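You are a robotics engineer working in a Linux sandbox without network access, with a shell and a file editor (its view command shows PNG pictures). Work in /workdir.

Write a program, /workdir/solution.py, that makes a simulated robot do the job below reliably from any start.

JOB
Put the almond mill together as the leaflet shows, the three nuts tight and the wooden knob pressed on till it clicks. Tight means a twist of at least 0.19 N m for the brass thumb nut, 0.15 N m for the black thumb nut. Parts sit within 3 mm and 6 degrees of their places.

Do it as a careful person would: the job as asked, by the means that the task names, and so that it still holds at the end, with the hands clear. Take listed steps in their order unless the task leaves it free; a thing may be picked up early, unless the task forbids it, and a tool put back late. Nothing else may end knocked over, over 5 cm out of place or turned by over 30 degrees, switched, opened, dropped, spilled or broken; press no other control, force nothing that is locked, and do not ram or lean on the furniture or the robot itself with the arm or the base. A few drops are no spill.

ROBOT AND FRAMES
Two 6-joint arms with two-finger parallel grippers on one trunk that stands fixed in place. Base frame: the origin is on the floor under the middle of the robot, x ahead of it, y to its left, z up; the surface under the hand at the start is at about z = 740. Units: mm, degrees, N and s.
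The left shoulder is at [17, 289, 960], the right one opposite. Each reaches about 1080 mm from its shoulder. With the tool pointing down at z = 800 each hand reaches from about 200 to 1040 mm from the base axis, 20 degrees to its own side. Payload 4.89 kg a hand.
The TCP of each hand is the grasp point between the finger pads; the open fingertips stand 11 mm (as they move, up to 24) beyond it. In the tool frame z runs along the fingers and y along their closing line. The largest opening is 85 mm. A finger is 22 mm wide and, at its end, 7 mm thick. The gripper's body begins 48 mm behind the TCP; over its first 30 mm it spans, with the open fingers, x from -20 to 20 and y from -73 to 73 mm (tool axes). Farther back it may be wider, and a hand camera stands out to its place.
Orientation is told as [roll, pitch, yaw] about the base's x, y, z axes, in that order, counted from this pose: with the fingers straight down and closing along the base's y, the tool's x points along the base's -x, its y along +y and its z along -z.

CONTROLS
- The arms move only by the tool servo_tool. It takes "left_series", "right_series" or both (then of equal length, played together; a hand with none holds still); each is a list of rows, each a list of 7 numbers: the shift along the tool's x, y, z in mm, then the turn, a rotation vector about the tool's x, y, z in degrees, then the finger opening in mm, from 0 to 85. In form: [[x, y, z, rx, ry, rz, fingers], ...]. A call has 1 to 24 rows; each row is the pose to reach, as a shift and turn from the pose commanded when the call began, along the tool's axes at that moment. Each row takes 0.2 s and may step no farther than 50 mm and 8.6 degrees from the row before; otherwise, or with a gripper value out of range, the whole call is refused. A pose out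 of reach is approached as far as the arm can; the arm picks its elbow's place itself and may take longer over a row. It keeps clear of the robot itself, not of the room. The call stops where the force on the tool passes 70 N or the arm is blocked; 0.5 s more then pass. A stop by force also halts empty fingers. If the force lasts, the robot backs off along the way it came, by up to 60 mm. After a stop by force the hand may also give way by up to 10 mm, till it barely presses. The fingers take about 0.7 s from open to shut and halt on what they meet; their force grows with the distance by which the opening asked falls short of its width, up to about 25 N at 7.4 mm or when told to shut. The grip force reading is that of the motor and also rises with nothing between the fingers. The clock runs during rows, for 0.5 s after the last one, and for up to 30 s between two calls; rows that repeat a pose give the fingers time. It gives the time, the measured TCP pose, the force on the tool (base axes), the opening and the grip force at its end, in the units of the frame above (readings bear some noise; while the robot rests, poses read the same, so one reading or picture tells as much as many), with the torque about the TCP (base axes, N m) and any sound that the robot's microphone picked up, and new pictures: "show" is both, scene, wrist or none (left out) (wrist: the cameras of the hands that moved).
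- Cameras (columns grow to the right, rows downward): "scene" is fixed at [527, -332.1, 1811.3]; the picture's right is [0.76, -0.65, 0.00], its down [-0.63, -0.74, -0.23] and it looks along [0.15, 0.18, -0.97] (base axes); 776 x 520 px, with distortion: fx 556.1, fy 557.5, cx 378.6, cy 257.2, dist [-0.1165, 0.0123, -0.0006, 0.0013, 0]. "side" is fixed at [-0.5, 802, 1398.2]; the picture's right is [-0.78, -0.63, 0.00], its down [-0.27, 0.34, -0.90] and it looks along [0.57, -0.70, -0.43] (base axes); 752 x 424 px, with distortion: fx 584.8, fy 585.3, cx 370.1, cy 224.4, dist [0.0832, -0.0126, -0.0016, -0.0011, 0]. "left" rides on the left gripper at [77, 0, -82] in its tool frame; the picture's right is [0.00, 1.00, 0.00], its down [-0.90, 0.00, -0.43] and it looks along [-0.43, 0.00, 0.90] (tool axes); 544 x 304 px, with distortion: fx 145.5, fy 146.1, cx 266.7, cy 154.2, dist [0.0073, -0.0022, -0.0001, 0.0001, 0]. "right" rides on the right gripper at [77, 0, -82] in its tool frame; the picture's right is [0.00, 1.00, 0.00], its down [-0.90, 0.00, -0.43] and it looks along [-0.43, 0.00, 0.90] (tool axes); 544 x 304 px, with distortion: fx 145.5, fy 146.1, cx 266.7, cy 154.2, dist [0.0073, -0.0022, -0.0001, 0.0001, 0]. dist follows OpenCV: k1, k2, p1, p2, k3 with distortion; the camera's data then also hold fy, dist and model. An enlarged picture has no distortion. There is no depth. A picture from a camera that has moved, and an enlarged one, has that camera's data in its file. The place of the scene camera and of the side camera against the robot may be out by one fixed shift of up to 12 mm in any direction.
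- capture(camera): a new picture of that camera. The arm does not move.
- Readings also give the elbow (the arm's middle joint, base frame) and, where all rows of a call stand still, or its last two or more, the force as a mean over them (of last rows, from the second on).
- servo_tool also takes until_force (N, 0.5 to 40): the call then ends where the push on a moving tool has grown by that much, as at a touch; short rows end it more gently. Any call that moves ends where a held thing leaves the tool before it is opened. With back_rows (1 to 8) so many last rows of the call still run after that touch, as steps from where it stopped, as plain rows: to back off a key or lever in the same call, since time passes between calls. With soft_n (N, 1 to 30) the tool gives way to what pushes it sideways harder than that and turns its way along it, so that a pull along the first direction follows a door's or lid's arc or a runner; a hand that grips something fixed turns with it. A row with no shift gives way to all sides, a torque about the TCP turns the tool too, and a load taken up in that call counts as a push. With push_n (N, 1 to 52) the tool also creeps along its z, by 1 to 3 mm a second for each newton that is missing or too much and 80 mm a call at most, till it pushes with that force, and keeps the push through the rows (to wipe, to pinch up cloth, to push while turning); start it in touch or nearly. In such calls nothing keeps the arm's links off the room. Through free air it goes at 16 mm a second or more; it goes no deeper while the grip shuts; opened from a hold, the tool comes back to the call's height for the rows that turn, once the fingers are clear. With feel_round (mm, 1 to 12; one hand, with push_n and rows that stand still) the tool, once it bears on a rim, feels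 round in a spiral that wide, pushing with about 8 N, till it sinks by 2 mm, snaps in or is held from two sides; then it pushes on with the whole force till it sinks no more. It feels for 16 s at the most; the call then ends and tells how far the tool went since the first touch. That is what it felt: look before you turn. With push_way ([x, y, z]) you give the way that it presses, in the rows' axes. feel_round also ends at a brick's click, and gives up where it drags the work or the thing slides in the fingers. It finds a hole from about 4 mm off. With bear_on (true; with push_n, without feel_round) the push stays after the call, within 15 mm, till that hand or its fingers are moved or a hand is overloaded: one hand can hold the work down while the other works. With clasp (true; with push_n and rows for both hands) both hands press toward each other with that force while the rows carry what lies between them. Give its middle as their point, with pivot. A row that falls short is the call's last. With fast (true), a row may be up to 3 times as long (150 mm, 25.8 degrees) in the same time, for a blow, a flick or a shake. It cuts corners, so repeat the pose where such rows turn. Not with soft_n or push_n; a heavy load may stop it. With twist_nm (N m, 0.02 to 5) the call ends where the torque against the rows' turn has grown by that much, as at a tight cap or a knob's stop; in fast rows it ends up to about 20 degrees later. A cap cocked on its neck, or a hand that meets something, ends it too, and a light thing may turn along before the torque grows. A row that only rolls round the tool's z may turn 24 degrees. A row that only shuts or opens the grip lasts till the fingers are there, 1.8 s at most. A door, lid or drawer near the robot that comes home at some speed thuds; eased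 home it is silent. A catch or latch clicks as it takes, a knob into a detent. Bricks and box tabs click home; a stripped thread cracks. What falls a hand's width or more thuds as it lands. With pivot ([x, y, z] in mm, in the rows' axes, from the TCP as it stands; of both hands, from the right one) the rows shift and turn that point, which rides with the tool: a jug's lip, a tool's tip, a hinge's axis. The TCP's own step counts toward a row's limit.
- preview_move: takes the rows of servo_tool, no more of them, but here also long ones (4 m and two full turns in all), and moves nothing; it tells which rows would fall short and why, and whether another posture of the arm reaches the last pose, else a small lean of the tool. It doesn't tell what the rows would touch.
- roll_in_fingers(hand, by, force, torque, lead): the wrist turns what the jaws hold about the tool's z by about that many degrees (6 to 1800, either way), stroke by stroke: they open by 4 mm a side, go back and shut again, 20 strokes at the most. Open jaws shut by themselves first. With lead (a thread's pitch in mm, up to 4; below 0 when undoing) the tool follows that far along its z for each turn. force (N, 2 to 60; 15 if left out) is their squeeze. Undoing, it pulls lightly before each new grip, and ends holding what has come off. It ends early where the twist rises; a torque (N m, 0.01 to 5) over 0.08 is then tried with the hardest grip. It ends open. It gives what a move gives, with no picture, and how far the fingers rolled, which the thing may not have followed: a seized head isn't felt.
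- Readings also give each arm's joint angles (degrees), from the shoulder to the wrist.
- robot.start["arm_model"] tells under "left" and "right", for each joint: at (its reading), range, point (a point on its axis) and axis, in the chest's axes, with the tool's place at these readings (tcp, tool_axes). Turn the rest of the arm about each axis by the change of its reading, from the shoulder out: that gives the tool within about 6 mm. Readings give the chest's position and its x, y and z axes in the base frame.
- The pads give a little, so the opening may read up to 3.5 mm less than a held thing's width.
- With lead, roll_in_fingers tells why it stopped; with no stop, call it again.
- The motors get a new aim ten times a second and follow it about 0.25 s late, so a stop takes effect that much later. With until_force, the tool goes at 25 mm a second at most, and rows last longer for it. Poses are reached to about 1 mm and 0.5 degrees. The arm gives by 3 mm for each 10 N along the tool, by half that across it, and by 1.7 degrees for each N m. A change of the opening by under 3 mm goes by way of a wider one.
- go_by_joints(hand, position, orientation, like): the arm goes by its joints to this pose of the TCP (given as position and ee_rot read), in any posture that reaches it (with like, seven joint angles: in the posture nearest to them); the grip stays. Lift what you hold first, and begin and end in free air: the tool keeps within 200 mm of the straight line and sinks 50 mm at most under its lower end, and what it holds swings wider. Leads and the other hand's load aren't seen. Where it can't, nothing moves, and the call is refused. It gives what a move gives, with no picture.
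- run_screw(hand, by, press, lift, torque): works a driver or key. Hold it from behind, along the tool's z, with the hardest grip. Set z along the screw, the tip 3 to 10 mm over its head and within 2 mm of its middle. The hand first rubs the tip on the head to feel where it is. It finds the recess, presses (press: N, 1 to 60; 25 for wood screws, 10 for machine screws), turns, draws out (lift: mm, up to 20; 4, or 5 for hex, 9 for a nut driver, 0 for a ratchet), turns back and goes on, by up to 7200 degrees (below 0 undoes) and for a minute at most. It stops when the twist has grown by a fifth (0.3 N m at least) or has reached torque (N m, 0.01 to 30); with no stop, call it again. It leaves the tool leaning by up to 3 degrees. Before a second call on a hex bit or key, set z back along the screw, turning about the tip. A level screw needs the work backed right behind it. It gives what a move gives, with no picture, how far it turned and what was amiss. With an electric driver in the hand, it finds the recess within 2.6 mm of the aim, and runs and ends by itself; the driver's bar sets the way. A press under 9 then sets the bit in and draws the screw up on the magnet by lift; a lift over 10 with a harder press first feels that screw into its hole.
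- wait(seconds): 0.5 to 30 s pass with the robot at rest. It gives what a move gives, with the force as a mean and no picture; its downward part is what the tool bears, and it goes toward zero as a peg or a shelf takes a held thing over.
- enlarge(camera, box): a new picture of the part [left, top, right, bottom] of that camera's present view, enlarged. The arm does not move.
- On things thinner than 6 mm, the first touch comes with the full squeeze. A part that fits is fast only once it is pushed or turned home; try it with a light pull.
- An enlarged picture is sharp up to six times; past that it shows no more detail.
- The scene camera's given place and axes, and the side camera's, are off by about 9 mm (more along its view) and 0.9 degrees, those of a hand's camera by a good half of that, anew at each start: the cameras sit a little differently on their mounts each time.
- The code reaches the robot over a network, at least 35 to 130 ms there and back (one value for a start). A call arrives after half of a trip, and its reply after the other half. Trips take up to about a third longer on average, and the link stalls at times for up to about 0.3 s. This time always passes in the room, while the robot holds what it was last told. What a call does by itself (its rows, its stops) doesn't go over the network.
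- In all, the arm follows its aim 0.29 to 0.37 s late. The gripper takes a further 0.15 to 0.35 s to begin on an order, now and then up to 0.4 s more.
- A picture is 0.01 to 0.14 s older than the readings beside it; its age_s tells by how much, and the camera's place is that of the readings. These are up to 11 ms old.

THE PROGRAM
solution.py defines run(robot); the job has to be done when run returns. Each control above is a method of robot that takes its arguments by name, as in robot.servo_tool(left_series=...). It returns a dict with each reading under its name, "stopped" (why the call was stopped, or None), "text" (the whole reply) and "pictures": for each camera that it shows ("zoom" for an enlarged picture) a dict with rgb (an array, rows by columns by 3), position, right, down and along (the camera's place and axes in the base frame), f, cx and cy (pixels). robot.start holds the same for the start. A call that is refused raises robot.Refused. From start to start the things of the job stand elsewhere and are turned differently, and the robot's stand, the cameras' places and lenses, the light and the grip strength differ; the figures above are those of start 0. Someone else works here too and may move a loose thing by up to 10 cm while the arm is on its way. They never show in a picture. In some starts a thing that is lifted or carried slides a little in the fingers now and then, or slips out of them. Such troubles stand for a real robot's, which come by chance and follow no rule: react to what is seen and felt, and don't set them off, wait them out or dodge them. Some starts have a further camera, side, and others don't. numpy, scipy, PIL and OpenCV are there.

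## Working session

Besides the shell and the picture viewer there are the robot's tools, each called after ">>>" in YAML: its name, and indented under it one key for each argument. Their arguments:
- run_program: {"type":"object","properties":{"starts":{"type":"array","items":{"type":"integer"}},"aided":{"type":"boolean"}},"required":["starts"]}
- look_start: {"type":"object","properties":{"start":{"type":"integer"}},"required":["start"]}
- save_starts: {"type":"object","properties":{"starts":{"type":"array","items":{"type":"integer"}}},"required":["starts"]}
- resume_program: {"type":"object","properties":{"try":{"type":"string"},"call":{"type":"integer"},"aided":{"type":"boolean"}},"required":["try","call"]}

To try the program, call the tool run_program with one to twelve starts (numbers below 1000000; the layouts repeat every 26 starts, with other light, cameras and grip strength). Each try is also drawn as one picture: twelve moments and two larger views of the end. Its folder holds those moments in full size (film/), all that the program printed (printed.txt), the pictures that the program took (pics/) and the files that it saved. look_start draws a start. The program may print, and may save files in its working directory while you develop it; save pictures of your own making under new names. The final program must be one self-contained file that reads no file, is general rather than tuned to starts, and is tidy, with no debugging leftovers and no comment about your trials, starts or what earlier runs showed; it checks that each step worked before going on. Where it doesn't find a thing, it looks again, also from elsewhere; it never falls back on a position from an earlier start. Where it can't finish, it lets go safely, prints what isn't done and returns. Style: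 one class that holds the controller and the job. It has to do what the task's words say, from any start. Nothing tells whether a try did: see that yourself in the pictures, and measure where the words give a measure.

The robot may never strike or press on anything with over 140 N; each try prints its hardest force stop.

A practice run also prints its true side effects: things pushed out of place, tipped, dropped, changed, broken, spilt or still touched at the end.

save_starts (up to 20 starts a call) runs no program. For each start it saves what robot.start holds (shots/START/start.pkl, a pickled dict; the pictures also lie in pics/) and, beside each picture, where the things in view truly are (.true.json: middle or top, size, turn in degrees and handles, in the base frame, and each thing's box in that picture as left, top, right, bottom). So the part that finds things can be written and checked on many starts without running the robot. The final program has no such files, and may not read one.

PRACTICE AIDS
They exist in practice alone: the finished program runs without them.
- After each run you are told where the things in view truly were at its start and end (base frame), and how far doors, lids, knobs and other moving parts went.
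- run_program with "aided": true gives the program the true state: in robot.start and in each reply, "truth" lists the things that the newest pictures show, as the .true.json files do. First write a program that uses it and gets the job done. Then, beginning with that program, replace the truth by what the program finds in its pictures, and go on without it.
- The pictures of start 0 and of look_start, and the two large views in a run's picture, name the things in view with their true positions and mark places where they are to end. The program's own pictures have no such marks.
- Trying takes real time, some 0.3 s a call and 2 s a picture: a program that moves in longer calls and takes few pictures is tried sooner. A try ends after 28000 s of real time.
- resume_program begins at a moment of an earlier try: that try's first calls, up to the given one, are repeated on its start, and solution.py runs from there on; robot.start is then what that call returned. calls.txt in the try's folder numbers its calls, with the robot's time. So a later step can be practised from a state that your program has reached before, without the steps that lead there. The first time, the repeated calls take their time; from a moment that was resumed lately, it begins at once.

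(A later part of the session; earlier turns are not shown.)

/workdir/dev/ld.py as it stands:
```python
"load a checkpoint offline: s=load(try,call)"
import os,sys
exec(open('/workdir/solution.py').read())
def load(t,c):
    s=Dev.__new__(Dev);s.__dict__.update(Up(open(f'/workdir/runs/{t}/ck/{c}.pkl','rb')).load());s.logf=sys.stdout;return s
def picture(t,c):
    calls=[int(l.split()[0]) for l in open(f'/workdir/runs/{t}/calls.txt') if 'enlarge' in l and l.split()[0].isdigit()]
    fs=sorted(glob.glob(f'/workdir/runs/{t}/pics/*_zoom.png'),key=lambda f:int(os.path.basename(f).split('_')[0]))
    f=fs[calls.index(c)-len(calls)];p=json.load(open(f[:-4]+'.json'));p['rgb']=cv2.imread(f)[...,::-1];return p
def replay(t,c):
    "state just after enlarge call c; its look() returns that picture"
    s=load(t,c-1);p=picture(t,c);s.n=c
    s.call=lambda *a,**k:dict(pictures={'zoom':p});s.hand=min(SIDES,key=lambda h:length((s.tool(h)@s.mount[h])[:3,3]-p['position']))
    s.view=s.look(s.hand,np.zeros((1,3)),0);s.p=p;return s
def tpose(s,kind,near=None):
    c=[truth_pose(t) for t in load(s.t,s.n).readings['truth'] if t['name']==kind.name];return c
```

```bash
cd /workdir/dev && sed -n 1,330p src/g_job.py
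```

```text
    # ------------------------------------------------------------ bringing parts

    def movable(self):
        return [t for t in self.things if t.seat is None and not among(t.kind, (BLOCK, SPINDLE))]

    def clear_away(self, cost, keep):
        """Sets aside as few loose parts as it takes for cost(things to ignore) to be finite. False if none helps."""
        blockers = [t for t in self.movable() if t is not keep]
        if cost(blockers) == np.inf:
            return False
        for thing in sorted(blockers, key=lambda t: -t.kind.form.radius):
            rest = [t for t in blockers if t is not thing]
            blockers = rest if cost(rest) < np.inf else blockers
        for thing in blockers:
            self.set_aside(thing)
        return True

    def fetch(self, thing, goals, place_cost, hands=SIDES):
        """Takes the thing in a grip that suits one of the goals, making room or setting it down elsewhere if need be."""
        def picking(ignore):
            costs = (self.pick_cost(hand, thing, grip.at, ignore) for grip, hand in product(self.grips(thing), SIDES))
            return next((cost for cost in costs if cost < np.inf), np.inf)

        for _ in range(6):
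            plan = self.plan(thing, goals, place_cost, hands)
            if plan is not None:
                if self.take(thing, plan):
                    return plan
            elif picking(()) < np.inf:
                self.set_aside(thing)
            elif not self.clear_away(picking, thing):
                break
        raise Trouble(f"no way to take the {thing.kind.name}")

    def room_at(self, points, ignore):
        """How far each point is from the nearest thing."""
        return np.min([gap(solid, apply(inv(thing.pose), points)) for thing in [*self.room, *self.strangers, *self.things]
                       if not among(thing, ignore) for solid in thing.kind.form.solids], axis=0)

    def from_edge(self, points):
        return -apply(inv(self.front_edge), points)[..., 0]

    def free_spots(self, thing):
        """A few places on the bench in easy reach with room all round, the best first."""
        spots = lattice(np.arange(380, 860, 25), np.arange(-450, 260, 25), [self.table_height() + 4])
        room = np.min([self.room_at(spots, [thing]), self.from_edge(spots) - 30,
                       gap(DRAWER_LANE, apply(inv(self.body.pose), spots))], axis=0) - thing.kind.form.radius
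        cost = length(spots - thing.pose[:3, 3]) / 8 + length(spots[:, :2] - [560, -40]) / 8 - np.minimum(room, 80)
        chosen = []
        for k in np.argsort(cost):
            if room[k] > 15 and len(chosen) < 4 and all(length(spots[k] - spot) > 90 for spot in chosen):
                chosen.append(spots[k] - [0, 0, 4])
        return chosen

    @staticmethod
    def resting(kind, rest, spot):
        """The poses in which a part can lie on the spot in this way."""
        centred = shift(*apply(rest, kind.form.middle)[:2] * -1) @ rest
        return [pose(spot, yaw) @ centred @ spin(a) for yaw in range(0, 360, 30)
                for a in range(0, 360, 15 if kind.grip_x is None and not stands(rest) else 360)]

    def set_aside(self, thing):
        """Moves a part to a free spot, as near to upright as one grip can bring it."""
        for rest, spot in product(thing.kind.rests, self.free_spots(thing)):
            for _ in range(3):
                plan = self.plan(thing, self.resting(thing.kind, rest, spot), self.lowering_cost(thing, 50))
                if plan is None:
                    break
                if self.take(thing, plan):
                    return self.put_down(plan.hand, plan.goal)
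        raise Trouble(f"no way to move the {thing.kind.name}")

    def put_back(self, hand):
        """Sets what the hand holds down on a free spot."""
        thing = self.load[hand]
        cost = self.lowering_cost(thing, 50)
        for rest, spot in product(thing.kind.rests, self.free_spots(thing)):
            least, goal = min(((cost(hand, at, inv(thing.held)) + length(untwist(inv(thing.pose) @ at)[3:]) / 60, at)
                               for at in self.resting(thing.kind, rest, spot)), key=lambda pair: pair[0])
            if least < np.inf:
                return self.put_down(hand, goal)
        raise Trouble(f"no place to set the {thing.kind.name} down")

    def holding(self, hand, at):
        """The tool pose that holds the load at this pose."""
        return at @ inv(self.load[hand].held)

    def put_down(self, hand, goal):
        self.travel(hand, self.holding(hand, raised(goal, 45)))
        self.check_hold(hand)
        self.line(hand, self.holding(hand, raised(goal, 8)))
        self.touch(hand, self.holding(hand, raised(goal, -2)), 4, 3)
        thing = self.load[hand]
        self.let_go(hand, 50)
        thing.pose = goal

    def loose(self, kind):
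        """The loose part of this kind that lies nearest to the body."""
        found = self.on_bench(kind) or self.search_for(kind)
        return min(found, key=lambda t: length((t.pose - self.body.pose)[:3, 3]) - 1000 * t.pose[2, 2])

    def built(self, kind):
        return next(t for t in self.things if t.kind is kind and t.seat is not None)

    def hold_over(self, hand, seat, lift):
        """Carries the load to lift mm over its seat and takes fresh bearings there."""
        self.travel(hand, self.holding(hand, raised(self.body.pose @ seat, lift)))
        self.find_mill(hand)
        self.check_hold(hand)
        self.tare(hand)

    def bring(self, kind, seat, lift, upright=False):
        """Fetches a part and holds it over its seat. Returns the hand and the seat, turned as it suits."""
        thing = self.loose(kind)
        goals = [self.body.pose @ seat @ spin(a) for a in range(0, 360, kind.turns or 15)]
        plan = self.fetch(thing, goals, self.lowering_cost(thing, lift, upright))
        seat = inv(self.body.pose) @ plan.goal
        self.hold_over(plan.hand, seat, lift)
        return plan.hand, seat

    # ------------------------------------------------------------ feeling parts into place

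    def tare(self, hand):
        self.call("wait", seconds=0.5)
        self.free_force[hand] = self.force(hand)

    def aim(self, hand, goal, point=(0, 0, 0), back=UP):
        """Brings a point of the tool to its place, as exactly as the joints resolve across the way back."""
        self.line(hand, shift(*3 * back) @ goal)
        for k in range(4):
            miss = apply(goal, point) - apply(self.tool(hand), point)
            if k and length(np.cross(miss, back)) < 0.3:
                break
            self.line(hand, shift(*miss + 2 * (k % 2) * back) @ self.tool(hand))

    def probe(self, hand, step):
        """Moves the tool by so little that it cannot press hard, and returns the push that it then meets."""
        goal = shift(*step) @ self.tool(hand)
        self.play(hand, self.between(hand, [self.tool(hand), goal], 3) + [goal] * 2)
        return (self.free_force[hand] - self.force(hand)) @ unit(step)

    def to_go(self, hand, at, back=UP):
        """How far the load still is from this pose, along the way back."""
        return (self.load[hand].pose - at)[:3, 3] @ back

    def advance(self, hand, at, short, back=UP):
        """Moves the load straight on until it is short mm from this pose."""
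        way = self.to_go(hand, at, back) - short
        if way > 2 and self.touch(hand, shift(*-way * back) @ self.tool(hand), 6):
            raise Trouble(f"the {self.load[hand].kind.name} met something")

    def feel_past(self, hand, at, catch, turns=(), back=UP):
        """Eases the load past a rim that lies catch mm before its place, and returns that place as it was felt."""
        thing = self.load[hand]
        across = unit(np.cross(back, [0.6, 0.8, 0] if back[2] else UP))
        ring = [np.cos(a) * across + np.sin(a) * np.cross(back, across) for a in np.radians([0, 180, 60, 240, 120, 300])]
        tries = [np.zeros(6), *([0, 0, 0, 0, 0, a] for a in turns), *([*r * d, 0, 0, 0] for r in (0.9, 1.8) for d in ring)]
        self.advance(hand, at, catch + 6, back)
        steers = 3
        while tries:
            change = tries.pop(0)
            tried = nudged(at, change)
            self.aim(hand, self.holding(hand, shift(*(catch + 2.5) * back) @ tried), thing.held[:3, 3], back)
            step = self.to_go(hand, at, back) - catch + 1.6
            for _ in range(4):
                if self.probe(hand, -step * back) > 4.2:
                    break
                if self.to_go(hand, at, back) < catch - 2.8:
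                    return tried
                step = 2.0
            sideways = np.cross(back, np.cross(self.force(hand) - self.free_force[hand], back))
            self.say("  caught", thing.kind.name, self.n, catch, np.array(change, float), round(self.to_go(hand, at, back), 1), self.force(hand) - self.free_force[hand], self.true_off(thing, at))  # DEV
            if steers and length(sideways) > 1.5:
                steers -= 1
                tries.insert(0, np.add(change, [*unit(sideways), 0, 0, 0]))
            self.line(hand, shift(*7 * back) @ self.tool(hand))
            self.check_hold(hand)
        raise Trouble(f"the {thing.kind.name} does not go on")

    def press_home(self, hand, at, back=UP):
        """Takes the load the last of the way and makes sure that it bears on its seat."""
        self.advance(hand, at, 3, back)
        step = self.to_go(hand, at, back) + 1.0
        for _ in range(3):
            if self.probe(hand, -step * back) > 2:
                break
            step = 1.4
        if abs(self.to_go(hand, at, back)) > 2:
            raise Trouble(f"the {self.load[hand].kind.name} does not reach its seat")

    def settle(self, thing, seat):
        """Counts the thing as part of the mill, at this pose on the body."""
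        thing.seat, thing.pose, thing.margin = seat, self.body.pose @ seat, 1.0
        thing.stage = thing.stage or self.stage

    def check_seated(self, hand, thing):
        """Looks whether the part is in its place, and notes how it is turned."""
        view, kind = self.look_at(hand, thing, 8), thing.kind
        at = self.fit_on_level(view, thing, 3, 15 if kind.turns == 90 else 0).pose
        fit = refine(view, self.edges(view, thing, at), partial(in_space, at), [1, 1, 1, 1, 1, 1 if kind.turns else 0], (6, 4, 2.5, 2))
        off = untwist(inv(thing.pose) @ fit.pose)
        self.say("  seen", kind.name, off, round(fit.support, 2), fit.count, self.true_off(thing, thing.pose))  # DEV
        if fit.support < 0.35 or abs(off[2]) > 2.5:
            raise Trouble(f"the {kind.name} is not in its place")
        if kind.turns == 90:
            self.settle(thing, thing.seat @ spin(off[5]))

    def lower_onto(self, kind, seat, entry, catches, turns=()):
        """Lowers a part onto its seat. It is clear entry mm above that, and could catch at the heights given."""
        hand, seat = self.bring(kind, seat, entry + 25)
        thing, at = self.load[hand], self.body.pose @ seat
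        self.line(hand, self.holding(hand, raised(at, entry + 6)))
        for catch in catches:
            at = self.feel_past(hand, at, catch, turns if catch == catches[-1] else ())
        self.press_home(hand, at)
        self.let_go(hand, entry + 35)
        self.settle(thing, seat @ spin(untwist(inv(self.body.pose @ seat) @ at)[5]))
        return hand, thing

    def stack(self, kind, seat, entry, catches, turns=()):
        thing = self.left_on_mill(kind, seat, entry)
        off = thing and untwist(inv(self.body.pose @ seat) @ thing.pose)
        if thing and abs(off[2]) < 2:
            self.settle(thing, seat @ spin(off[5]))
        else:
            self.check_seated(*self.lower_onto(kind, seat, entry, catches, turns))

    # ------------------------------------------------------------ the drawer

    def drawer_cost(self, drawer, ignore=()):
        """A place_cost for bringing the drawer down before its slot and sliding it half in."""
        def cost(hand, goal, grip):
            stroke = [goal @ shift(x, 0, z) @ grip for x, z in ((-91, 60), (-91, 30), (-91, 2), (-65, 2), (-36, 2))]
            if self.posture(hand, stroke).room.min() < 0:
                return np.inf
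            load = Rec(kind=DRAWER, held=inv(grip))
            return (crowding(self.gaps(hand, stroke, self.open_for(drawer, 6), ignore=[drawer, *ignore]))
                    + crowding(self.gaps(hand, stroke, DRAWER.width, load, ignore=[drawer, self.body, *ignore]))
                    + 1.5 * (grip[0, 0] < 0))
        return cost

    def move_mill(self):
        """Stands the body where its slot faces the robot and has room before it."""
        def cost(at):
            own = apply(at, lattice(span(85, 17), span(60, 15), [3]))
            lane = apply(at, skin(DRAWER_LANE, 12))
            room = min(self.room_at(own, [self.body]).min() - 10, self.from_edge(own).min() - 40,
                       self.room_at(lane, [self.body, *self.movable()]).min() - 10)
            return (crowding(np.array([room / 2])) + length((at - self.body.pose)[:3, 3]) / 100
                    + abs(bearing(at[:3, 0]) + 90) / 60)

        spots = self.body.pose[:3, 3] + lattice(np.arange(-200, 60, 20), span(160, 20), [0])
        costs = [(cost(at), at) for at in (pose(spot, yaw) for spot in spots for yaw in (-120, -90, -60))]
        goals = [at for least, at in sorted(costs, key=lambda pair: pair[0])[:6] if least < np.inf]
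        plan = self.fetch(self.body, goals, self.lowering_cost(self.body, 50))
        self.put_down(plan.hand, plan.goal)
        self.find_mill(plan.hand)

    def make_room_for(self, drawer):
        def cost(ignore):
            home, sliding = self.body.pose @ DRAWER_SEAT, self.drawer_cost(drawer, ignore)
            return min(sliding(hand, home, grip.at) for hand in SIDES for grip in grips)

        grips = self.grips(make_thing(DRAWER, self.body.pose @ DRAWER_SEAT))[:6]
        if not self.clear_away(cost, drawer):
            self.move_mill()
            self.clear_away(cost, drawer)

    def slide_drawer_in(self):
        drawer = self.loose(DRAWER)
        self.make_room_for(drawer)
        hand = self.fetch(drawer, [self.body.pose @ DRAWER_SEAT], self.drawer_cost(drawer)).hand
        self.hold_over(hand, DRAWER_SEAT @ shift(-91), 60)
        at = self.body.pose @ DRAWER_SEAT @ shift(z=2.2)
        back = -at[:3, 0]
        self.line(hand, self.holding(hand, at @ shift(-91, 0, 45)))
        self.advance(hand, at @ shift(-91), 0)
        self.exits[hand].insert(0, self.tool(hand)[:3, 3])
        at = self.feel_past(hand, at, 83.3, back=back)
        self.advance(hand, at, 36, back)
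        self.probe(hand, -2 * UP)
        self.let_go(hand, 55)
        self.exits[hand] = []
        self.settle(drawer, DRAWER_SEAT @ shift(-36))

    def find_drawer(self, hand):
        """Looks at how far the drawer stands out of its slot."""
        drawer = self.built(DRAWER)
        self.find_mill(hand)
        view, at = self.look_at(hand, drawer, 8), drawer.pose
        fit = match(view, self.edges(view, drawer, at), [at], span(8, 0.5)[:, None] * at[:3, 0], 0.5,
                    in_space, [2, 0.7, 0.5, 0.3, 1, 1])
        if fit.support < 0.4:
            raise Trouble("the flour drawer is not in its slot")
        self.settle(drawer, inv(self.body.pose) @ fit.pose)
        self.say("  drawer", untwist(inv(DRAWER_SEAT) @ drawer.seat), fit.support)  # DEV
        return -(inv(DRAWER_SEAT) @ drawer.seat)[0, 3]

    def shut_drawer(self):
        """Takes the drawer by its knob and eases it home."""
        def cost(choice):
            hand, grip = choice
            stroke = [drawer.pose @ shift(z=45) @ grip, drawer.pose @ grip, self.body.pose @ DRAWER_SEAT @ grip]
            return (crowding(self.gaps(hand, stroke, 30, ignore=[drawer])) + 3 * (1 + grip[2, 2])
                    + length((stroke[0] - self.tool(hand))[:3, 3]) / 300 + 0.5 * (grip[0, 0] > 0))

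        drawer = self.built(DRAWER)
        grips = [pointing((-22, 0, 20.8), around, sign * tilt) @ shift(z=8 - finger_tip(DRAWER_KNOB))
                 for tilt in (0, 15, 30, 45) for around, sign in ((0, 1), (180, -1))]
        hand, grip = cheapest(product(SIDES, grips), cost, "no way to reach the drawer's knob")
        self.park(self.other(hand))
        self.travel(hand, raised(drawer.pose @ grip, 45), 30)
        self.find_drawer(hand)
        self.close_on(hand, drawer, drawer.pose @ grip, 45 * UP, DRAWER_KNOB)
        self.tare(hand)
        home = self.body.pose @ DRAWER_SEAT
        self.press_home(hand, home, -home[:3, 0])
        self.let_go(hand, 45)
        self.settle(drawer, DRAWER_SEAT)
        if self.find_drawer(hand) > 1.8:
            raise Trouble("the flour drawer is not shut")

    def fit_drawer(self):
        drawer = self.left_on_mill(DRAWER, DRAWER_SEAT, 45, np.array([0.0, -1.0, 0.0]))
        if drawer:
            self.settle(drawer, inv(self.body.pose) @ drawer.pose)
        else:
            self.slide_drawer_in()
        self.shut_drawer()
```

```bash
cd /workdir/dev && sed -n 331,640p src/g_job.py
```

```text
    # ------------------------------------------------------------ the nuts

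    def start_nut(self, hand, seat, entry, thread):
        """Slips the nut over its stud as far as the thread, and centres the open fingers round it."""
        nut, at = self.load[hand], self.body.pose @ seat
        self.line(hand, self.holding(hand, raised(at, entry + 6)))
        self.press_home(hand, raised(self.feel_past(hand, at, entry), thread))
        self.let_go(hand, 3)
        self.settle(nut, seat)
        self.aim(hand, self.nut_grip(nut, bearing(-self.tool(hand)[:3, 0]), thread))
        return nut

    def reach_round(self, hand, nut, height=0.0):
        """Brings the open fingers round a nut that is height mm up its stud."""
        grip = self.nut_grip(nut, self.posture(hand, [self.nut_grip(nut, 0)]).heading[0], height)
        self.travel(hand, raised(grip, 45), nut.kind.width + 10)
        if self.touch(hand, grip, 6):
            raise Trouble(f"the fingers do not get round the {nut.kind.name}")

    @staticmethod
    def nut_grip(nut, yaw, height=0.0):
        return pointing(apply(nut.pose, [0, 0, height + nut.kind.floor + finger_tip(nut.kind.width)]), yaw)

    def tighten(self, hand, nut, torque):
        """Runs the nut down in long strokes of the wrist, then pulls it up to the torque."""
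        width = nut.kind.width
        for _ in range(12):
            self.roll(hand, self.posture(hand, [self.tool(hand)]).roll[0] - STROKE / 2)
            self.set_fingers(hand, width - 6)
            if abs(self.width(hand) - width) > 3:
                raise Trouble(f"the {nut.kind.name} is not between the fingers")
            feed = np.clip((self.tool(hand) - self.nut_grip(nut, 0))[2, 3], 0, PITCH * STROKE / 360)
            if self.roll(hand, STROKE, feed, twist_nm=0.08)["stopped"]:
                reply = self.call("roll_in_fingers", hand=hand, by=200, torque=torque, lead=PITCH)
                if "torque asked" in (reply["stopped"] or ""):
                    self.opening[hand] = self.width(hand)
                    return
            self.set_fingers(hand, width + 8)
        raise Trouble(f"the {nut.kind.name} does not get tight")

    def nut_on_stud(self, kind, seat):
        """A nut that is on its stud already, with how far up; else None and 0."""
        nut = self.left_on_mill(kind, seat, 10)
        height = nut and (inv(self.body.pose @ seat) @ nut.pose)[2, 3]
        if not nut or height > 8.5:
            return None, 0.0
        self.settle(nut, seat)
        return nut, max(height, 0.0)

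    def fit_brass_nut(self, post):
        seat = shift(post, 0, 152)
        nut, height = self.nut_on_stud(BRASS_NUT, seat)
        if nut:
            turning = self.lowering_cost(nut, 40)
            hand = cheapest(SIDES, lambda h: turning(h, self.nut_grip(nut, 0), shift()) - SIDES[h] * nut.pose[1, 3] / 1000,
                            "no hand reaches the brass thumb nut")
            self.park(self.other(hand))
            self.reach_round(hand, nut, height)
        else:
            hand, seat = self.bring(BRASS_NUT, seat, 36, upright=True)
            nut = self.start_nut(hand, seat, 11, 6)
        self.tighten(hand, nut, BRASS_TORQUE)
        self.line(hand, raised(self.tool(hand), 45))
        self.find_mill(hand)
        self.check_seated(hand, nut)

    # ------------------------------------------------------------ crank, black nut and knob

    def plan_steadying(self, at, hands=SIDES):
        """The best way to hold the far end of the crank at this pose while the other hand turns the black nut."""
        def cost(choice):
            hand, grip = choice
            turner, hub = self.other(hand), apply(at, [0, 0, 38])
            stroke = [at @ grip @ shift(z=-d) for d in (0, 25, 50)]
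            own = crowding(self.gaps(hand, stroke, 36, ignore=[t for t in self.things if t.kind is CRANK]))
            if own == np.inf:
                return own
            heading = self.posture(turner, [pointing(hub, 0)]).heading[0]
            sweep = [pointing(hub + h * UP, heading + a) for a in span(160, 20) for h in (0, 30)]
            mill = [t for t in self.things if t.seat is not None]
            return own + crowding(self.gaps(turner, sweep, 38, ignore=mill, beside=stroke[0])) + 3 * (1 + grip[2, 2])

        grips = [pointing((74, 0, 3.7), around, sign * tilt) @ shift(z=12 - finger_tip(CRANK.width))
                 for tilt in (55, 65, 75) for around, sign in ((0, -1), (180, 1))]
        return min((Rec(cost=cost(c), hand=c[0], grip=c[1]) for c in product(hands, grips)), key=lambda p: p.cost)

    def fit_crank(self):
        square_end = self.built(SPINDLE).seat @ shift(z=123.5)
        seats = sorted((square_end @ spin(a) for a in range(0, 360, 90)),
                       key=lambda s: abs(wrap(bearing(s[:3, 0]) - CRANK_BEARING)))
        self.placing = [(CRANK.form, seat) for seat in seats]
        if among(CRANK, self.missing()):
            hand, crank = self.look_over(apply(self.body.pose @ square_end, [0, 0, 40])), make_thing(CRANK, shift())
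            self.settle(crank, seats[0])
            self.things.append(crank)
            try:
                self.find_crank(hand, 190)
                return
            except Trouble:
                self.things.pop()
        seat = next((s for s in seats if self.plan_steadying(self.body.pose @ s).cost < np.inf), None)
        if seat is None:
            raise Trouble("no hand could steady the crank")
        hand, _ = self.lower_onto(CRANK, seat, 20, [19, 6.8], turns=(10, -10, 20, -20, 30, -30))
        self.find_crank(hand, 20)

    def set_crank(self, angle):
        self.settle(self.built(CRANK), pose((0, 0, self.built(CRANK).seat[2, 3]), angle))
        for knob in (t for t in self.mill() if t.kind is KNOB):
            self.settle(knob, self.built(CRANK).seat @ KNOB_ON_CRANK)

    def find_crank(self, hand, turn):
        """Looks at how the crank is turned, and returns its pose as it droops and leans with the spindle."""
        def drooping(x):
            return crank.pose @ spin(x[0]) @ pose((14, 0, 0), pitch=x[1]) @ shift(-14)

        crank = self.built(CRANK)
        view = self.look(hand, np.vstack([apply(drooping((a, 0)), CRANK.form.skin) for a in span(turn, 30)]), 12)
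        shifts = level_shifts(2.4, 0.8)
        droops = [0, 1.5] if any(t.kind is BLACK_NUT for t in self.mill()) else np.arange(0, 15, 2)
        at, _ = max((search(view, self.edges(view, crank, drooping((around, np.mean(droops)))),
                            [drooping(x) for x in lattice(around + span(10, 1), droops)], shifts, 0.8)
                     for around in span(turn - 10, 20)), key=lambda pair: pair[1])
        fit = match(view, self.edges(view, crank, at), [at @ pose(pitch=a, yaw=b) for a, b in lattice(span(2, 1), span(1, 1))],
                    lattice(span(1.8, 0.6), span(1.8, 0.6), span(0.6, 0.6)), 0.6, in_space, [1, 1, 0.5, 1, 2, 2])
        self.say("  crank", untwist(inv(crank.pose) @ fit.pose), round(fit.support, 2), fit.count, self.true_off(crank, fit.pose))  # DEV
        if fit.support < 0.45:
            self.stage = crank.stage
            raise Trouble("the crank is not on the spindle")
        self.set_crank(bearing((inv(self.body.pose) @ fit.pose)[:3, 0]))
        return fit.pose

    def steady_crank(self, helper, grip, drooping):
        """Takes hold of the crank's far end and lifts it level."""
        crank, tool = self.built(CRANK), drooping @ grip
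        self.travel(helper, tool @ shift(z=-50), 36)
        crank.pose = drooping
        self.close_on(helper, crank, tool, -50 * tool[:3, 2], CRANK.width)
        self.line(helper, self.holding(helper, self.body.pose @ crank.seat), 3)

    def fit_black_nut(self):
        """One hand holds the crank level, so that the spindle cannot turn, while the other screws the nut on."""
        seat = shift(z=180.4)
        nut, height = self.nut_on_stud(BLACK_NUT, seat)
        steady = self.plan_steadying(self.built(CRANK).pose)
        if steady.cost == np.inf:
            raise Trouble("no hand could steady the crank")
        hand, helper = self.other(steady.hand), steady.hand
        if nut:
            self.park(helper)
            self.travel(hand, self.nut_grip(nut, 0, 70), 40)
            self.steady_crank(helper, steady.grip, self.find_crank(hand, 20))
            self.reach_round(hand, nut, height)
        else:
            nut = self.loose(BLACK_NUT)
            goals = [self.body.pose @ seat @ spin(a) for a in range(0, 360, 15)]
            seat = inv(self.body.pose) @ self.fetch(nut, goals, self.lowering_cost(nut, 37, upright=True), [hand]).goal
            self.hold_over(hand, seat, 70)
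            self.steady_crank(helper, steady.grip, self.find_crank(hand, 20))
            self.hold_over(hand, seat, 37)
            self.start_nut(hand, seat, 12.2, 7.3)
        self.tighten(hand, nut, BLACK_TORQUE)
        self.line(hand, raised(self.tool(hand), 45))
        self.let_go(helper, 0)
        self.line(helper, self.tool(helper) @ shift(z=-50))
        self.park(helper)
        self.find_mill(hand)
        self.check_seated(hand, nut)

    def turn_crank(self):
        """Turns the crank, by the black nut, to where the leaflet shows it."""
        nut = self.built(BLACK_NUT)
        hand = self.look_over(nut.pose[:3, 3])
        for _ in range(4):
            self.find_crank(hand, 30)
            turn = wrap(CRANK_BEARING - bearing(self.built(CRANK).seat[:3, 0]))
            if abs(turn) < 3:
                return
            turn = np.clip(turn, -140, 140)
            self.reach_round(hand, nut)
            self.set_fingers(hand, nut.kind.width - 6)
            stuck = self.roll(hand, -turn, twist_nm=0.1)["stopped"]
            self.set_fingers(hand, nut.kind.width + 10)
            self.line(hand, raised(self.tool(hand), 70))
            if stuck:
                break
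            self.set_crank(bearing(self.built(CRANK).seat[:3, 0]) + turn)
        raise Trouble("the crank does not turn to its place")

    def fit_knob(self):
        seat = self.built(CRANK).seat @ KNOB_ON_CRANK
        knob, self.heard = self.left_on_mill(KNOB, seat, 17), ""
        if knob is None:
            hand, seat = self.bring(KNOB, seat, 42)
            knob, at = self.load[hand], self.body.pose @ seat
            at[:3, 3] = (self.find_crank(hand, 20) @ KNOB_ON_CRANK)[:3, 3]
            self.line(hand, self.holding(hand, raised(at, 23)))
            at = self.feel_past(hand, at, 16.6)
            self.advance(hand, at, 6)
            for _ in range(7):
                if self.heard or self.probe(hand, -2 * UP) > 13:
                    break
            self.let_go(hand, 60)
        self.settle(knob, self.built(CRANK).seat @ KNOB_ON_CRANK)
        if not self.heard:
            self.thumb_home(knob)
        hand = self.look_over(apply(knob.pose, KNOB.form.middle))
        self.find_crank(hand, 20)
        self.check_seated(hand, knob)

    def thumb_home(self, knob):
        """Presses on the knob's top with the shut fingers."""
        hand = self.look_over(apply(knob.pose, KNOB.form.middle))
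        top = apply(knob.pose, [0, 0, KNOB.form.hi[2] + finger_tip(0)])
        tool = pointing(top, self.posture(hand, [pointing(top, 0)]).heading[0])
        self.travel(hand, raised(tool, 30), 0)
        self.touch(hand, raised(tool, -12), 22, 2)
        self.line(hand, raised(tool, 30))

    # ------------------------------------------------------------ the whole job

    def steps(self):
        """The leaflet's steps in their order."""
        def cone():
            self.stack(CONE, self.built(SPINDLE).seat @ shift(z=19.2), 124, [104, 18],
                       turns=[sign * angle for angle in range(5, 45, 5) for sign in (1, -1)])

        return [
            ("finding the parts", lambda: None),
            ("the drawer", self.fit_drawer),
            ("the lower bush", lambda: self.stack(BUSH, shift(z=47.5), 8, [7.3])),
            ("the spindle", lambda: self.stack(SPINDLE, pose((0, 0, 49.5), CRANK_BEARING), 15, [14])),
            ("the cone", cone),
            ("the ring", lambda: self.stack(RING, shift(z=55.5), 137, [5])),
            ("the hopper", lambda: self.stack(HOPPER, shift(z=77.5), 115, [7.5])),
            ("the bridge", lambda: self.stack(BRIDGE, shift(z=144), 49, [18])),
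            ("the first brass nut", lambda: self.fit_brass_nut(POST)),
            ("the second brass nut", lambda: self.fit_brass_nut(-POST)),
            ("the upper bush", lambda: self.stack(BUSH, shift(z=144), 49, [28.3, 7.3])),
            ("the red collar", lambda: self.stack(COLLAR, shift(z=161), 32, [11.3])),
            ("the crank", self.fit_crank),
            ("the black nut", self.fit_black_nut),
            ("turning the crank", self.turn_crank),
            ("the knob", self.fit_knob),
            ("turning the crank back", self.turn_crank),
        ]

    def back_out(self, hand):
        """Takes a hand out of the work the way it came. It lets go of what is part of the mill or sticks there."""
        thing = self.load[hand]
        if thing and thing.seat is not None:
            self.let_go(hand, 0)
        elif not thing and self.width(hand) > self.opening[hand] + 1:
            self.set_fingers(hand, min(self.width(hand) + 8, FULL_OPENING))
        while self.exits[hand]:
            goal = shift(*self.exits[hand].pop(0) - self.tool(hand)[:3, 3]) @ self.tool(hand)
            if length((goal - self.tool(hand))[:3, 3]) > 3 and self.touch(hand, goal, 10, 20) and self.load[hand]:
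                self.let_go(hand, 60)
                self.exits[hand] = []

    def withdraw(self):
        """Backs both hands out of the work, sets down what they hold and parks them."""
        for hand in sorted(SIDES, key=lambda h: -self.tool(h)[2, 3]):
            self.back_out(hand)
        for hand in sorted(SIDES, key=lambda h: bool(self.load[h])):
            if self.load[hand]:
                self.put_back(hand)
            self.park(hand)

    def leave(self):
        """Ends with empty hands, clear of the work."""
        for _ in range(3):
            try:
                return self.withdraw()
            except (Trouble, self.robot.Refused) as trouble:
                print(f"While leaving: {trouble}")
                for hand in SIDES:
                    if self.load[hand]:
                        self.touch(hand, raised(self.tool(hand), self.table_height() - self.tool(hand)[2, 3]), 3)
                        self.let_go(hand, 60)

    def run(self):
        steps = self.steps()
        troubles, unsure = [0] * len(steps), self.body is None
        while self.stage < len(steps) and max(troubles) < ATTEMPTS:
            stage = self.stage
            try:
                if unsure:
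                    self.withdraw()
                    self.survey()
                unsure = False
                steps[stage][1]()
                self.say("done", steps[stage][0], self.n, round(self.readings["clock"]))  # DEV
                self.stage, self.placing = stage + 1, []
            except (Trouble, self.robot.Refused) as trouble:
                print(f"Trouble with {steps[stage][0]}: {trouble}")
                self.say("  at", self.n, self.where())  # DEV
                troubles[stage] += 1
                unsure = True
            if self.stop_here():  # DEV
                return  # DEV
        self.leave()
        undone = [name for name, _ in steps[self.stage:]]
        print("Not done: " + ", ".join(undone) if undone else "The mill is put together.")
```

```bash
cd /workdir/dev && cat src/f_find.py; cat harness.py x6.py mk.sh why.py
```

```text
    # ------------------------------------------------------------ finding things

    def chart_bench(self, camera):
        """A map of the bench from the scene camera or a hand's, with the robot's arms struck out."""
        size, views = self.lens[camera].size, []
        eye = self.tool(camera) @ self.mount[camera] if camera in SIDES else None
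        for corner in lattice(*(np.linspace(0, side * (1 - TILE), 3) for side in size)):
            reply = self.call("enlarge", camera=camera, box=[*corner.tolist(), *(corner + TILE * size).tolist()])
            views.append(make_view(reply["pictures"]["zoom"], eye))
        chart = make_map(views, self.table_height())
        mark_wood(chart)
        self.strike_arms(chart, 6)
        return chart

    def strike_arms(self, chart, rim):
        for hand in SIDES:
            strike_out(chart, gripper(round(self.width(hand))), self.tool(hand), rim)
            arm = self.posture(hand, [self.tool(hand)])
            for ball, radius in zip(arm.balls[0], arm.radii):
                if ball[2] + 2 * radius < chart.camera[2, 3]:
                    strike_out(chart, Rec(solids=[cylinder(radius, -radius, radius)]), shift(*ball), rim)

    def missing(self):
        """The kinds of the kit whose place is not known."""
        kinds = list(KIT)
        for thing in self.things:
            kinds.pop([kind is thing.kind for kind in kinds].index(True))
        return kinds

    def on_bench(self, kind):
        return [t for t in self.things if t.kind is kind and t.seat is None]

    def mill(self):
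        return [t for t in self.things if t.seat is not None]

    def corrected(self, form, at):
        """A pose by the scene camera, less what that camera has been off by at the places nearby."""
        if not self.scene_errors:
            return at
        places, errors = np.array(self.scene_errors).transpose(1, 0, 2)
        weights = 1 / (length(places - apply(at, form.middle)) ** 2 + 30 ** 2) ** 1.5
        return shift(*-np.average(errors, 0, weights)) @ at

    def sight(self, thing):
        """Takes the thing's pose as one that the scene camera gave."""
        thing.sighted, thing.pose = thing.pose, self.corrected(thing.kind.form, thing.pose)
        return thing

    def confirm(self, thing, at):
        """Takes a thing's pose from a close look, and learns from it how far off the scene camera is there."""
        if thing.sighted is not None:
            seen, true = (apply(p, thing.kind.form.middle) for p in (thing.sighted, at))
            self.scene_errors.append((seen, (seen - true) * [1, 1, 0]))
        thing.pose, thing.sighted = at, None
        for other in [*self.room, *self.strangers, *self.things]:
            if other.sighted is not None:
                other.pose = self.corrected(other.kind.form, other.sighted)

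    def survey(self):
        """Finds the room, the mill and every loose part with the scene camera."""
        for hand in SIDES:
            self.park(hand)
        chart = self.chart_bench("scene")
        if not self.room:
            walls = [fixture([box(0, 500, -2000, 2000, 0, 1500)], wall_pose(chart, heading), 12) for heading in (0, -90)]
            self.room = [self.sight(thing) for thing in [make_thing(LEAFLET, find_leaflet(chart), 10), *walls]]
            self.front_edge = wall_pose(chart, 180)
        strike_out(chart, LEAFLET.form, self.room[0].sighted, 8)
        self.things = [t for t in self.mill() if t is self.body or t.stage < self.stage]
        carried = [(t.kind.form, t.seat) for t in self.things if t is not self.body] + self.placing
        found = find_parts(chart, self.missing() + [BODY] * bool(self.body), carried)
        doubtful = [s for s in found if any(s.kind is kind and length(s.pose[:3, 3] - place) < 6 for kind, place in self.misses)]
        self.things += [self.sight(make_thing(s.kind, s.pose)) for s in found if s.kind is not BODY and not among(s, doubtful)]
        sighted = next((s.pose for s in found if s.kind is BODY), None)
        if sighted is None and self.body:
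            for thing in self.mill():
                strike_out(chart, thing.kind.form, thing.pose, 45)
        self.strike_arms(chart, 45)
        unknown = [*strangers(chart), *((box(*np.c_[s.kind.form.lo, s.kind.form.hi].ravel()), s.pose) for s in doubtful)]
        self.strangers = [self.sight(fixture([solid], at, 3)) for solid, at in unknown]
        self.say("survey", [k.name for k in self.missing()], [(t.pose[:2, 3].round(), t.kind.form.hi.round()) for t in self.strangers if t.pose[1, 3] < 330])  # DEV
        self.locate_mill(sighted)

    def locate_mill(self, sighted):
        """Finds the body exactly, unless the scene camera shows it where it is known to be."""
        if self.body is None:
            self.body = self.search_for(BODY)[0] if sighted is None else make_thing(BODY, sighted)
            self.body.seat, self.body.margin = shift(), 0.7
            self.things = [self.body, *(t for t in self.things if t is not self.body)]
        elif sighted is not None:
            off = untwist(inv(self.body.pose) @ self.corrected(BODY.form, sighted))
            if length(off[:2]) < 4 and abs(wrap(off[5], 180)) < 2.5 and len(self.calibrated) == len(SIDES):
                return
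        if sighted is not None:
            self.move_body(self.corrected(BODY.form, sighted))
        self.find_body()
        for hand in SIDES:
            if hand not in self.calibrated:
                self.calibrate(hand)
                self.park(hand)
        if sighted is not None:
            self.scene_errors = [(place, error) for place, error in self.scene_errors if length(place - sighted[:3, 3]) > 100]
            self.body.sighted = sighted
            self.confirm(self.body, self.body.pose)

    def vantage(self, target, height):
        """A hand, and a pose clear of everything, from which its camera looks down on the target from this height."""
        def cost(choice):
            hand, tool = choice
            return (crowding(self.gaps(hand, [tool], FULL_OPENING) - 25) + length((tool - self.tool(hand))[:3, 3]) / 200
                    + length((tool @ CAMERA_MOUNT)[:2, 3] - target[:2]) / 50)

        choices = [(hand, pointing((target[0] - back, target[1], self.table_height() + height), yaw))
                   for hand in SIDES for back in (0, 60, 120, 200, 300) for yaw in (0, 180)]
        return cheapest(choices, cost, "no place to look from")

    def find_body(self):
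        """Looks from well above at where the body stands, and which way round."""
        body, rough = self.body, self.body.pose
        hand, tool = self.vantage(rough[:3, 3], 320)
        self.travel(hand, tool, FULL_OPENING)
        view = self.look_at(hand, body, 50)
        fits = []
        for at in (rough, rough @ spin(180)):
            self.move_body(at)
            fits.append(self.fit_on_level(view, body, 45, 4))
        fit = fits[int(fits[1].support > fits[0].support + 0.04)]
        self.move_body(fit.pose)
        if fit.support < 0.4:
            raise Trouble("the mill body is not where it was")
        if not self.scene_errors:
            body.sighted = rough
            self.confirm(body, fit.pose)
        if self.calibrated:
            self.travel(hand, raised(tool, -40))
            self.find_mill(hand)
        self.park(hand)

    def look_over(self, point):
        """Brings an empty hand to where its camera sees this point of the mill closely, and returns the hand."""
        def cost(choice):
            hand, turn, tool = choice
            return (crowding(self.gaps(hand, [tool], 40) - 10) + abs(turn) / 90 + length(tool[:3, 3] - point) / 40
                    + length((tool - self.tool(hand))[:3, 3]) / 400)

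        front = bearing(self.body.pose[:3, 1])
        choices = [(hand, turn, pointing(point, front + turn, tilt) @ shift(z=-distance)) for hand in SIDES
                   for turn in (0, 40, -40, 180) for tilt in (0, 20) for distance in (65, 100, 150)]
        hand, _, tool = cheapest(choices, cost, "no place to look at the mill from")
        self.park(self.other(hand))
        self.travel(hand, tool, 40)
        self.find_mill(hand)
        return hand

    def left_on_mill(self, kind, seat, reach, back=UP):
        """A part that was lost sight of and has come to rest on its seat or up to reach mm before it, or None."""
        self.placing = [(kind.form, seat)]
        if not among(kind, self.missing()):
            return None
        thing = make_thing(kind, self.body.pose @ seat, 1.0)
        stretch = np.vstack([apply(shift(*d * back) @ seat, kind.form.skin) for d in (0, reach)])
        hand = self.look_over(apply(self.body.pose, (stretch.min(0) + stretch.max(0)) / 2))
        view, fits = self.look(hand, apply(self.body.pose, stretch), 8), []
        turns = span(45, 6) if kind.turns == 90 else [0]
        shifts = np.vstack([level_shifts(1.4, 0.7) + d * self.body.pose[:3, :3] @ back for d in span(5, 0.7)])
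        for depth in np.arange(0, reach + 5, 10):
            at = self.body.pose @ shift(*depth * back) @ seat
            fits.append(match(view, self.edges(view, thing, at), [at @ spin(a) for a in turns], shifts, 0.7,
                              in_space, [1, 1, 1, 3, 3, 2]))
        fit = max(fits, key=lambda f: f.support)
        self.say("  left on mill", kind.name, untwist(inv(thing.pose) @ fit.pose), round(fit.support, 2), fit.count)  # DEV
        if fit.support < 0.5:
            return None
        thing.pose = fit.pose
        self.things.append(thing)
        return thing

    def search_for(self, kind):
        """Looks over the bench with the hands' cameras, from place after place, until a part of this kind shows."""
        for place in LOOKOUTS:
            hand, tool = self.vantage(np.array(place), 360)
            self.park(self.other(hand))
            self.travel(hand, tool, FULL_OPENING)
            chart = self.chart_bench(hand)
            for thing in [self.room[0], *self.things]:
                strike_out(chart, thing.kind.form, thing.pose, 8)
            for sighting in find_parts(chart, self.missing(), []):
                self.things.append(make_thing(sighting.kind, sighting.pose))
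                middle = apply(sighting.pose, sighting.kind.form.middle)
                self.strangers = [t for t in self.strangers if gap(t.kind.form.solids[0], apply(inv(t.pose), middle)) > 10]
            if self.on_bench(kind):
                return self.on_bench(kind)
        raise Trouble(f"no {kind.name} is in sight")



# ================================================================ DEV
import sys, pickle, os, time, glob, traceback, json
np.set_printoptions(suppress=True, precision=2, linewidth=170)
KINDS = {k.name: k for k in (BODY, DRAWER, BUSH, SPINDLE, CONE, RING, HOPPER, BRIDGE, BRASS_NUT, COLLAR, CRANK, BLACK_NUT, KNOB, BLOCK, LEAFLET)}
def truth_pose(t):
    k = KINDS[t['name']]; at = pose([*t['centre'][:2], t['foot_top_z'][0]], t['yaw'])
    if k is DRAWER: at = at @ spin(90) @ shift(-28.5)
    if k is CRANK: at = at @ shift(-38.1)
    return at
class Pk(pickle.Pickler):
    def persistent_id(s, o):
        return o.name if isinstance(o, Rec) and getattr(o, 'name', None) in KINDS and hasattr(o, 'creases') else None
class Up(pickle.Unpickler):
    def persistent_load(s, n): return KINDS[n]
_refine = refine
DBG = Rec(n=0, job=None)
def overlay(view, edges, at, name, note=''):
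    im = view.rgb[..., ::-1].astype(np.uint8).copy()
    if len(edges.points):
        for q in edge_pixels(view, edges, at)[0]: cv2.circle(im, tuple(np.int32(np.clip(q * 16, -1e6, 1e6))), 9, (0, 0, 255), -1, cv2.LINE_AA, 4)
    cv2.putText(im, note, (2, 12), 0, .42, (255, 255, 0)); os.makedirs('fit', exist_ok=True); cv2.imwrite(f'fit/{name}.jpg', im)
_match = match
def report(view, edges, f):
    if DBG.job is not None and not getattr(DBG, 'quiet', False):
        DBG.n += 1; who = '/'.join(x.name for x in traceback.extract_stack()[-4:-2])
        note = f'{DBG.job.n}.{DBG.n} {who} sup {f.support:.2f} n {f.count}'
        overlay(view, edges, f.pose, f'{DBG.job.n:03d}_{DBG.n}', note); DBG.job.log('  fit', note, f.x, '->', f.pose[:3, 3], round(bearing(f.pose[:3, 0]), 1))
    return f
def refine(view, edges, *a, **k):
    return report(view, edges, _refine(view, edges, *a, **k))
def match(view, edges, *a):
    DBG.quiet = True; f = _match(view, edges, *a); DBG.quiet = False
    return report(view, edges, f)
class Dev(MillJob):
    def __init__(s, robot):
        DBG.job = s; s.logf = open('log.txt', 'w'); os.makedirs('ck', exist_ok=True)
        if 'arm_model' in robot.start and robot.start.get('clock', 0) == 0:
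            MillJob.__init__(s, robot); s.n = 0; s.resumed = False
        else:
            cands = []
            for t, c in RESUME:
                st = Up(open(f'/workdir/runs/{t}/ck/{c}.pkl', 'rb')).load()
                cands.append((abs(st['readings']['clock'] - robot.start.get('clock', st['readings']['clock'])) + sum(length(np.subtract(st['readings'][h + '_position'], robot.start.get(h + '_position', st['readings'][h + '_position']))) for h in SIDES), len(cands), st))
            s.__dict__.update(min(cands)[2]); s.robot = robot; s.resumed = True; s.readings.update(robot.start)
    def log(s, *a):
        print(*a, file=s.logf, flush=True)
    def say(s, *a):
        if not str(a[0]).startswith(globals().get('QUIET', ('done', '  seen', '  crank', '  drawer', '  caught'))): print(*a)
        s.log(*a)
    def save(s):
        st = {k: v for k, v in s.__dict__.items() if k not in ('robot', 'logf')}; st['readings'] = {k: v for k, v in s.readings.items() if k != 'pictures'}
        Pk(open(f'ck/{s.n}.pkl', 'wb')).dump(st)
    def call(s, control, **a):
        s.save(); r = MillJob.call(s, control, **a); s.n += 1; DBG.n = 0
        who = '/'.join(f.name for f in traceback.extract_stack()[:-1] if f.name not in ('play', 'line', '<module>', 'run', 'call', '_run_module_as_main', '_run_code', 'look_at'))[-60:]
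        hs = [h for h in SIDES if h + '_series' in a or a.get('hand') == h]
        o = {k: v for k, v in a.items() if not k.endswith('series') and k not in ('box', 'hand', 'camera')}
        txt = [l for l in r['text'].split('\n') if not l.startswith(('left', 'right', 'clock', 'chest', 'hardest press', 'picture', 'truth'))] if hs or control == 'wait' else ''
        s.last = (f"{s.n} t{s.readings['clock']:.0f} {who} {control if control != 'servo_tool' else ''} {o or ''} " + ' '.join(
            f"{h[0].upper()} {r[h + '_position']} {r[h + '_ee_rot']} F{r[h + '_contact_force']} T{r[h + '_wrist_torque']} w{r[h + '_width']}" for h in hs) + f" {r['stopped'] or ''} {' | '.join(txt)[:400]}")
        s.log(s.last); return r
    def seed(s):
        s.things = [make_thing(KINDS[t['name']], truth_pose(t)) for t in s.readings['truth'] if t['name'] in KINDS]
        s.body = [t for t in s.things if t.kind is BODY][0]; s.body.margin = 0.7; s.body.seat = shift()
    def true_off(s, thing, at):
        c = [t for t in s.readings.get('truth') or [] if t['name'] == thing.kind.name]
        if not c: return ''
        t = min(c, key=lambda t: length((truth_pose(t) - at)[:3, 3])); d = (truth_pose(t) - at)[:3, 3]
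        return f"T{d} yaw {wrap(bearing(truth_pose(t)[:3, 0]) - bearing(at[:3, 0]), thing.kind.turns or 1):.0f} tilt {t['tilt']}"
    def true_hold(s, hand): return s.true_off(s.load[hand], s.load[hand].pose)
    wh = []
    def where(s): s.wh = s.wh + [s.stage]; return '/'.join(f.name for f in traceback.extract_tb(sys.exc_info()[2])[1:])
    def stop_here(s):
        s.save(); return s.stage >= globals().get('STOP', 99) or s.wh.count(s.stage) >= globals().get('MOST', 3)
    def first(s, kind):
        return [t for t in s.things if t.kind is kind and t.seat is None][0]
    def show(s, *kinds):
        for t in s.readings.get('truth') or []:
            if any(t['name'] == k.name for k in kinds):
                rel = inv(s.body.pose) @ truth_pose(t); s.say('   T', t['name'], rel[:3, 3], 'yaw', round(bearing(rel[:3, 0])), 'tilt', t['tilt'])
RESUME=[]
def run(robot):
    s=Dev(robot)
    try: s.run()
    except Exception: s.say(traceback.format_exc()[-900:])
    s.save(); print('calls',s.n,'clock',round(s.readings['clock']))
#!/bin/bash
# mk.sh EXP : solution.py = src + harness + EXP
cd /workdir/dev; cat src/[a-y]_*.py harness.py "$1" > ../solution.py; python3 -c "import ast;ast.parse(open('../solution.py').read())"
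exec(open('/workdir/dev/ld.py').read())
from collections import Counter
def fail(n):
    s=Dev.__new__(Dev);s.__dict__.update(Up(open(f'/tmp/fail{n}.pkl','rb')).load());s.logf=sys.stdout;return s
def limit(s,hand,tools,opening,**k):
    if s.posture(hand,tools).room.min()<0: return 'reach',round(s.posture(hand,tools).room.min(),1)
    R,S,T=s.room,s.strangers,s.things;out=[]
    for i,t in enumerate([None]+R+S+T):
        s.room=s.strangers=[];s.things=[t] if t else [];out.append((round(s.gaps(hand,tools,opening,**k).min(),1),t.kind.name+(str(i) if t.kind.name=='fixture' else '') if t else 'table/arm'))
    s.room,s.strangers,s.things=R,S,T;return min(out)[::-1]
def pick(s,t,n=8):
    out=[]
    for g in s.grips(t):
        for h in SIDES:
            tool=t.pose@g.at;st=[raised(tool,z) for z in np.linspace(0,s.hover_height(t,tool),3)]
            out.append((round(s.gaps(h,st,s.open_for(t)).min(),1),h,round(np.degrees(np.arccos(min(1,-tool[2,2])))),round(bearing(-tool[:3,0])),st))
    out.sort(key=lambda o:-o[0]);print(t.kind.name,t.pose[:3,3],round(bearing(t.pose[:3,0])),len(out))
    for o in out[:n]: print('  ',o[:4],limit(s,o[1],o[4],s.open_for(t)))
```

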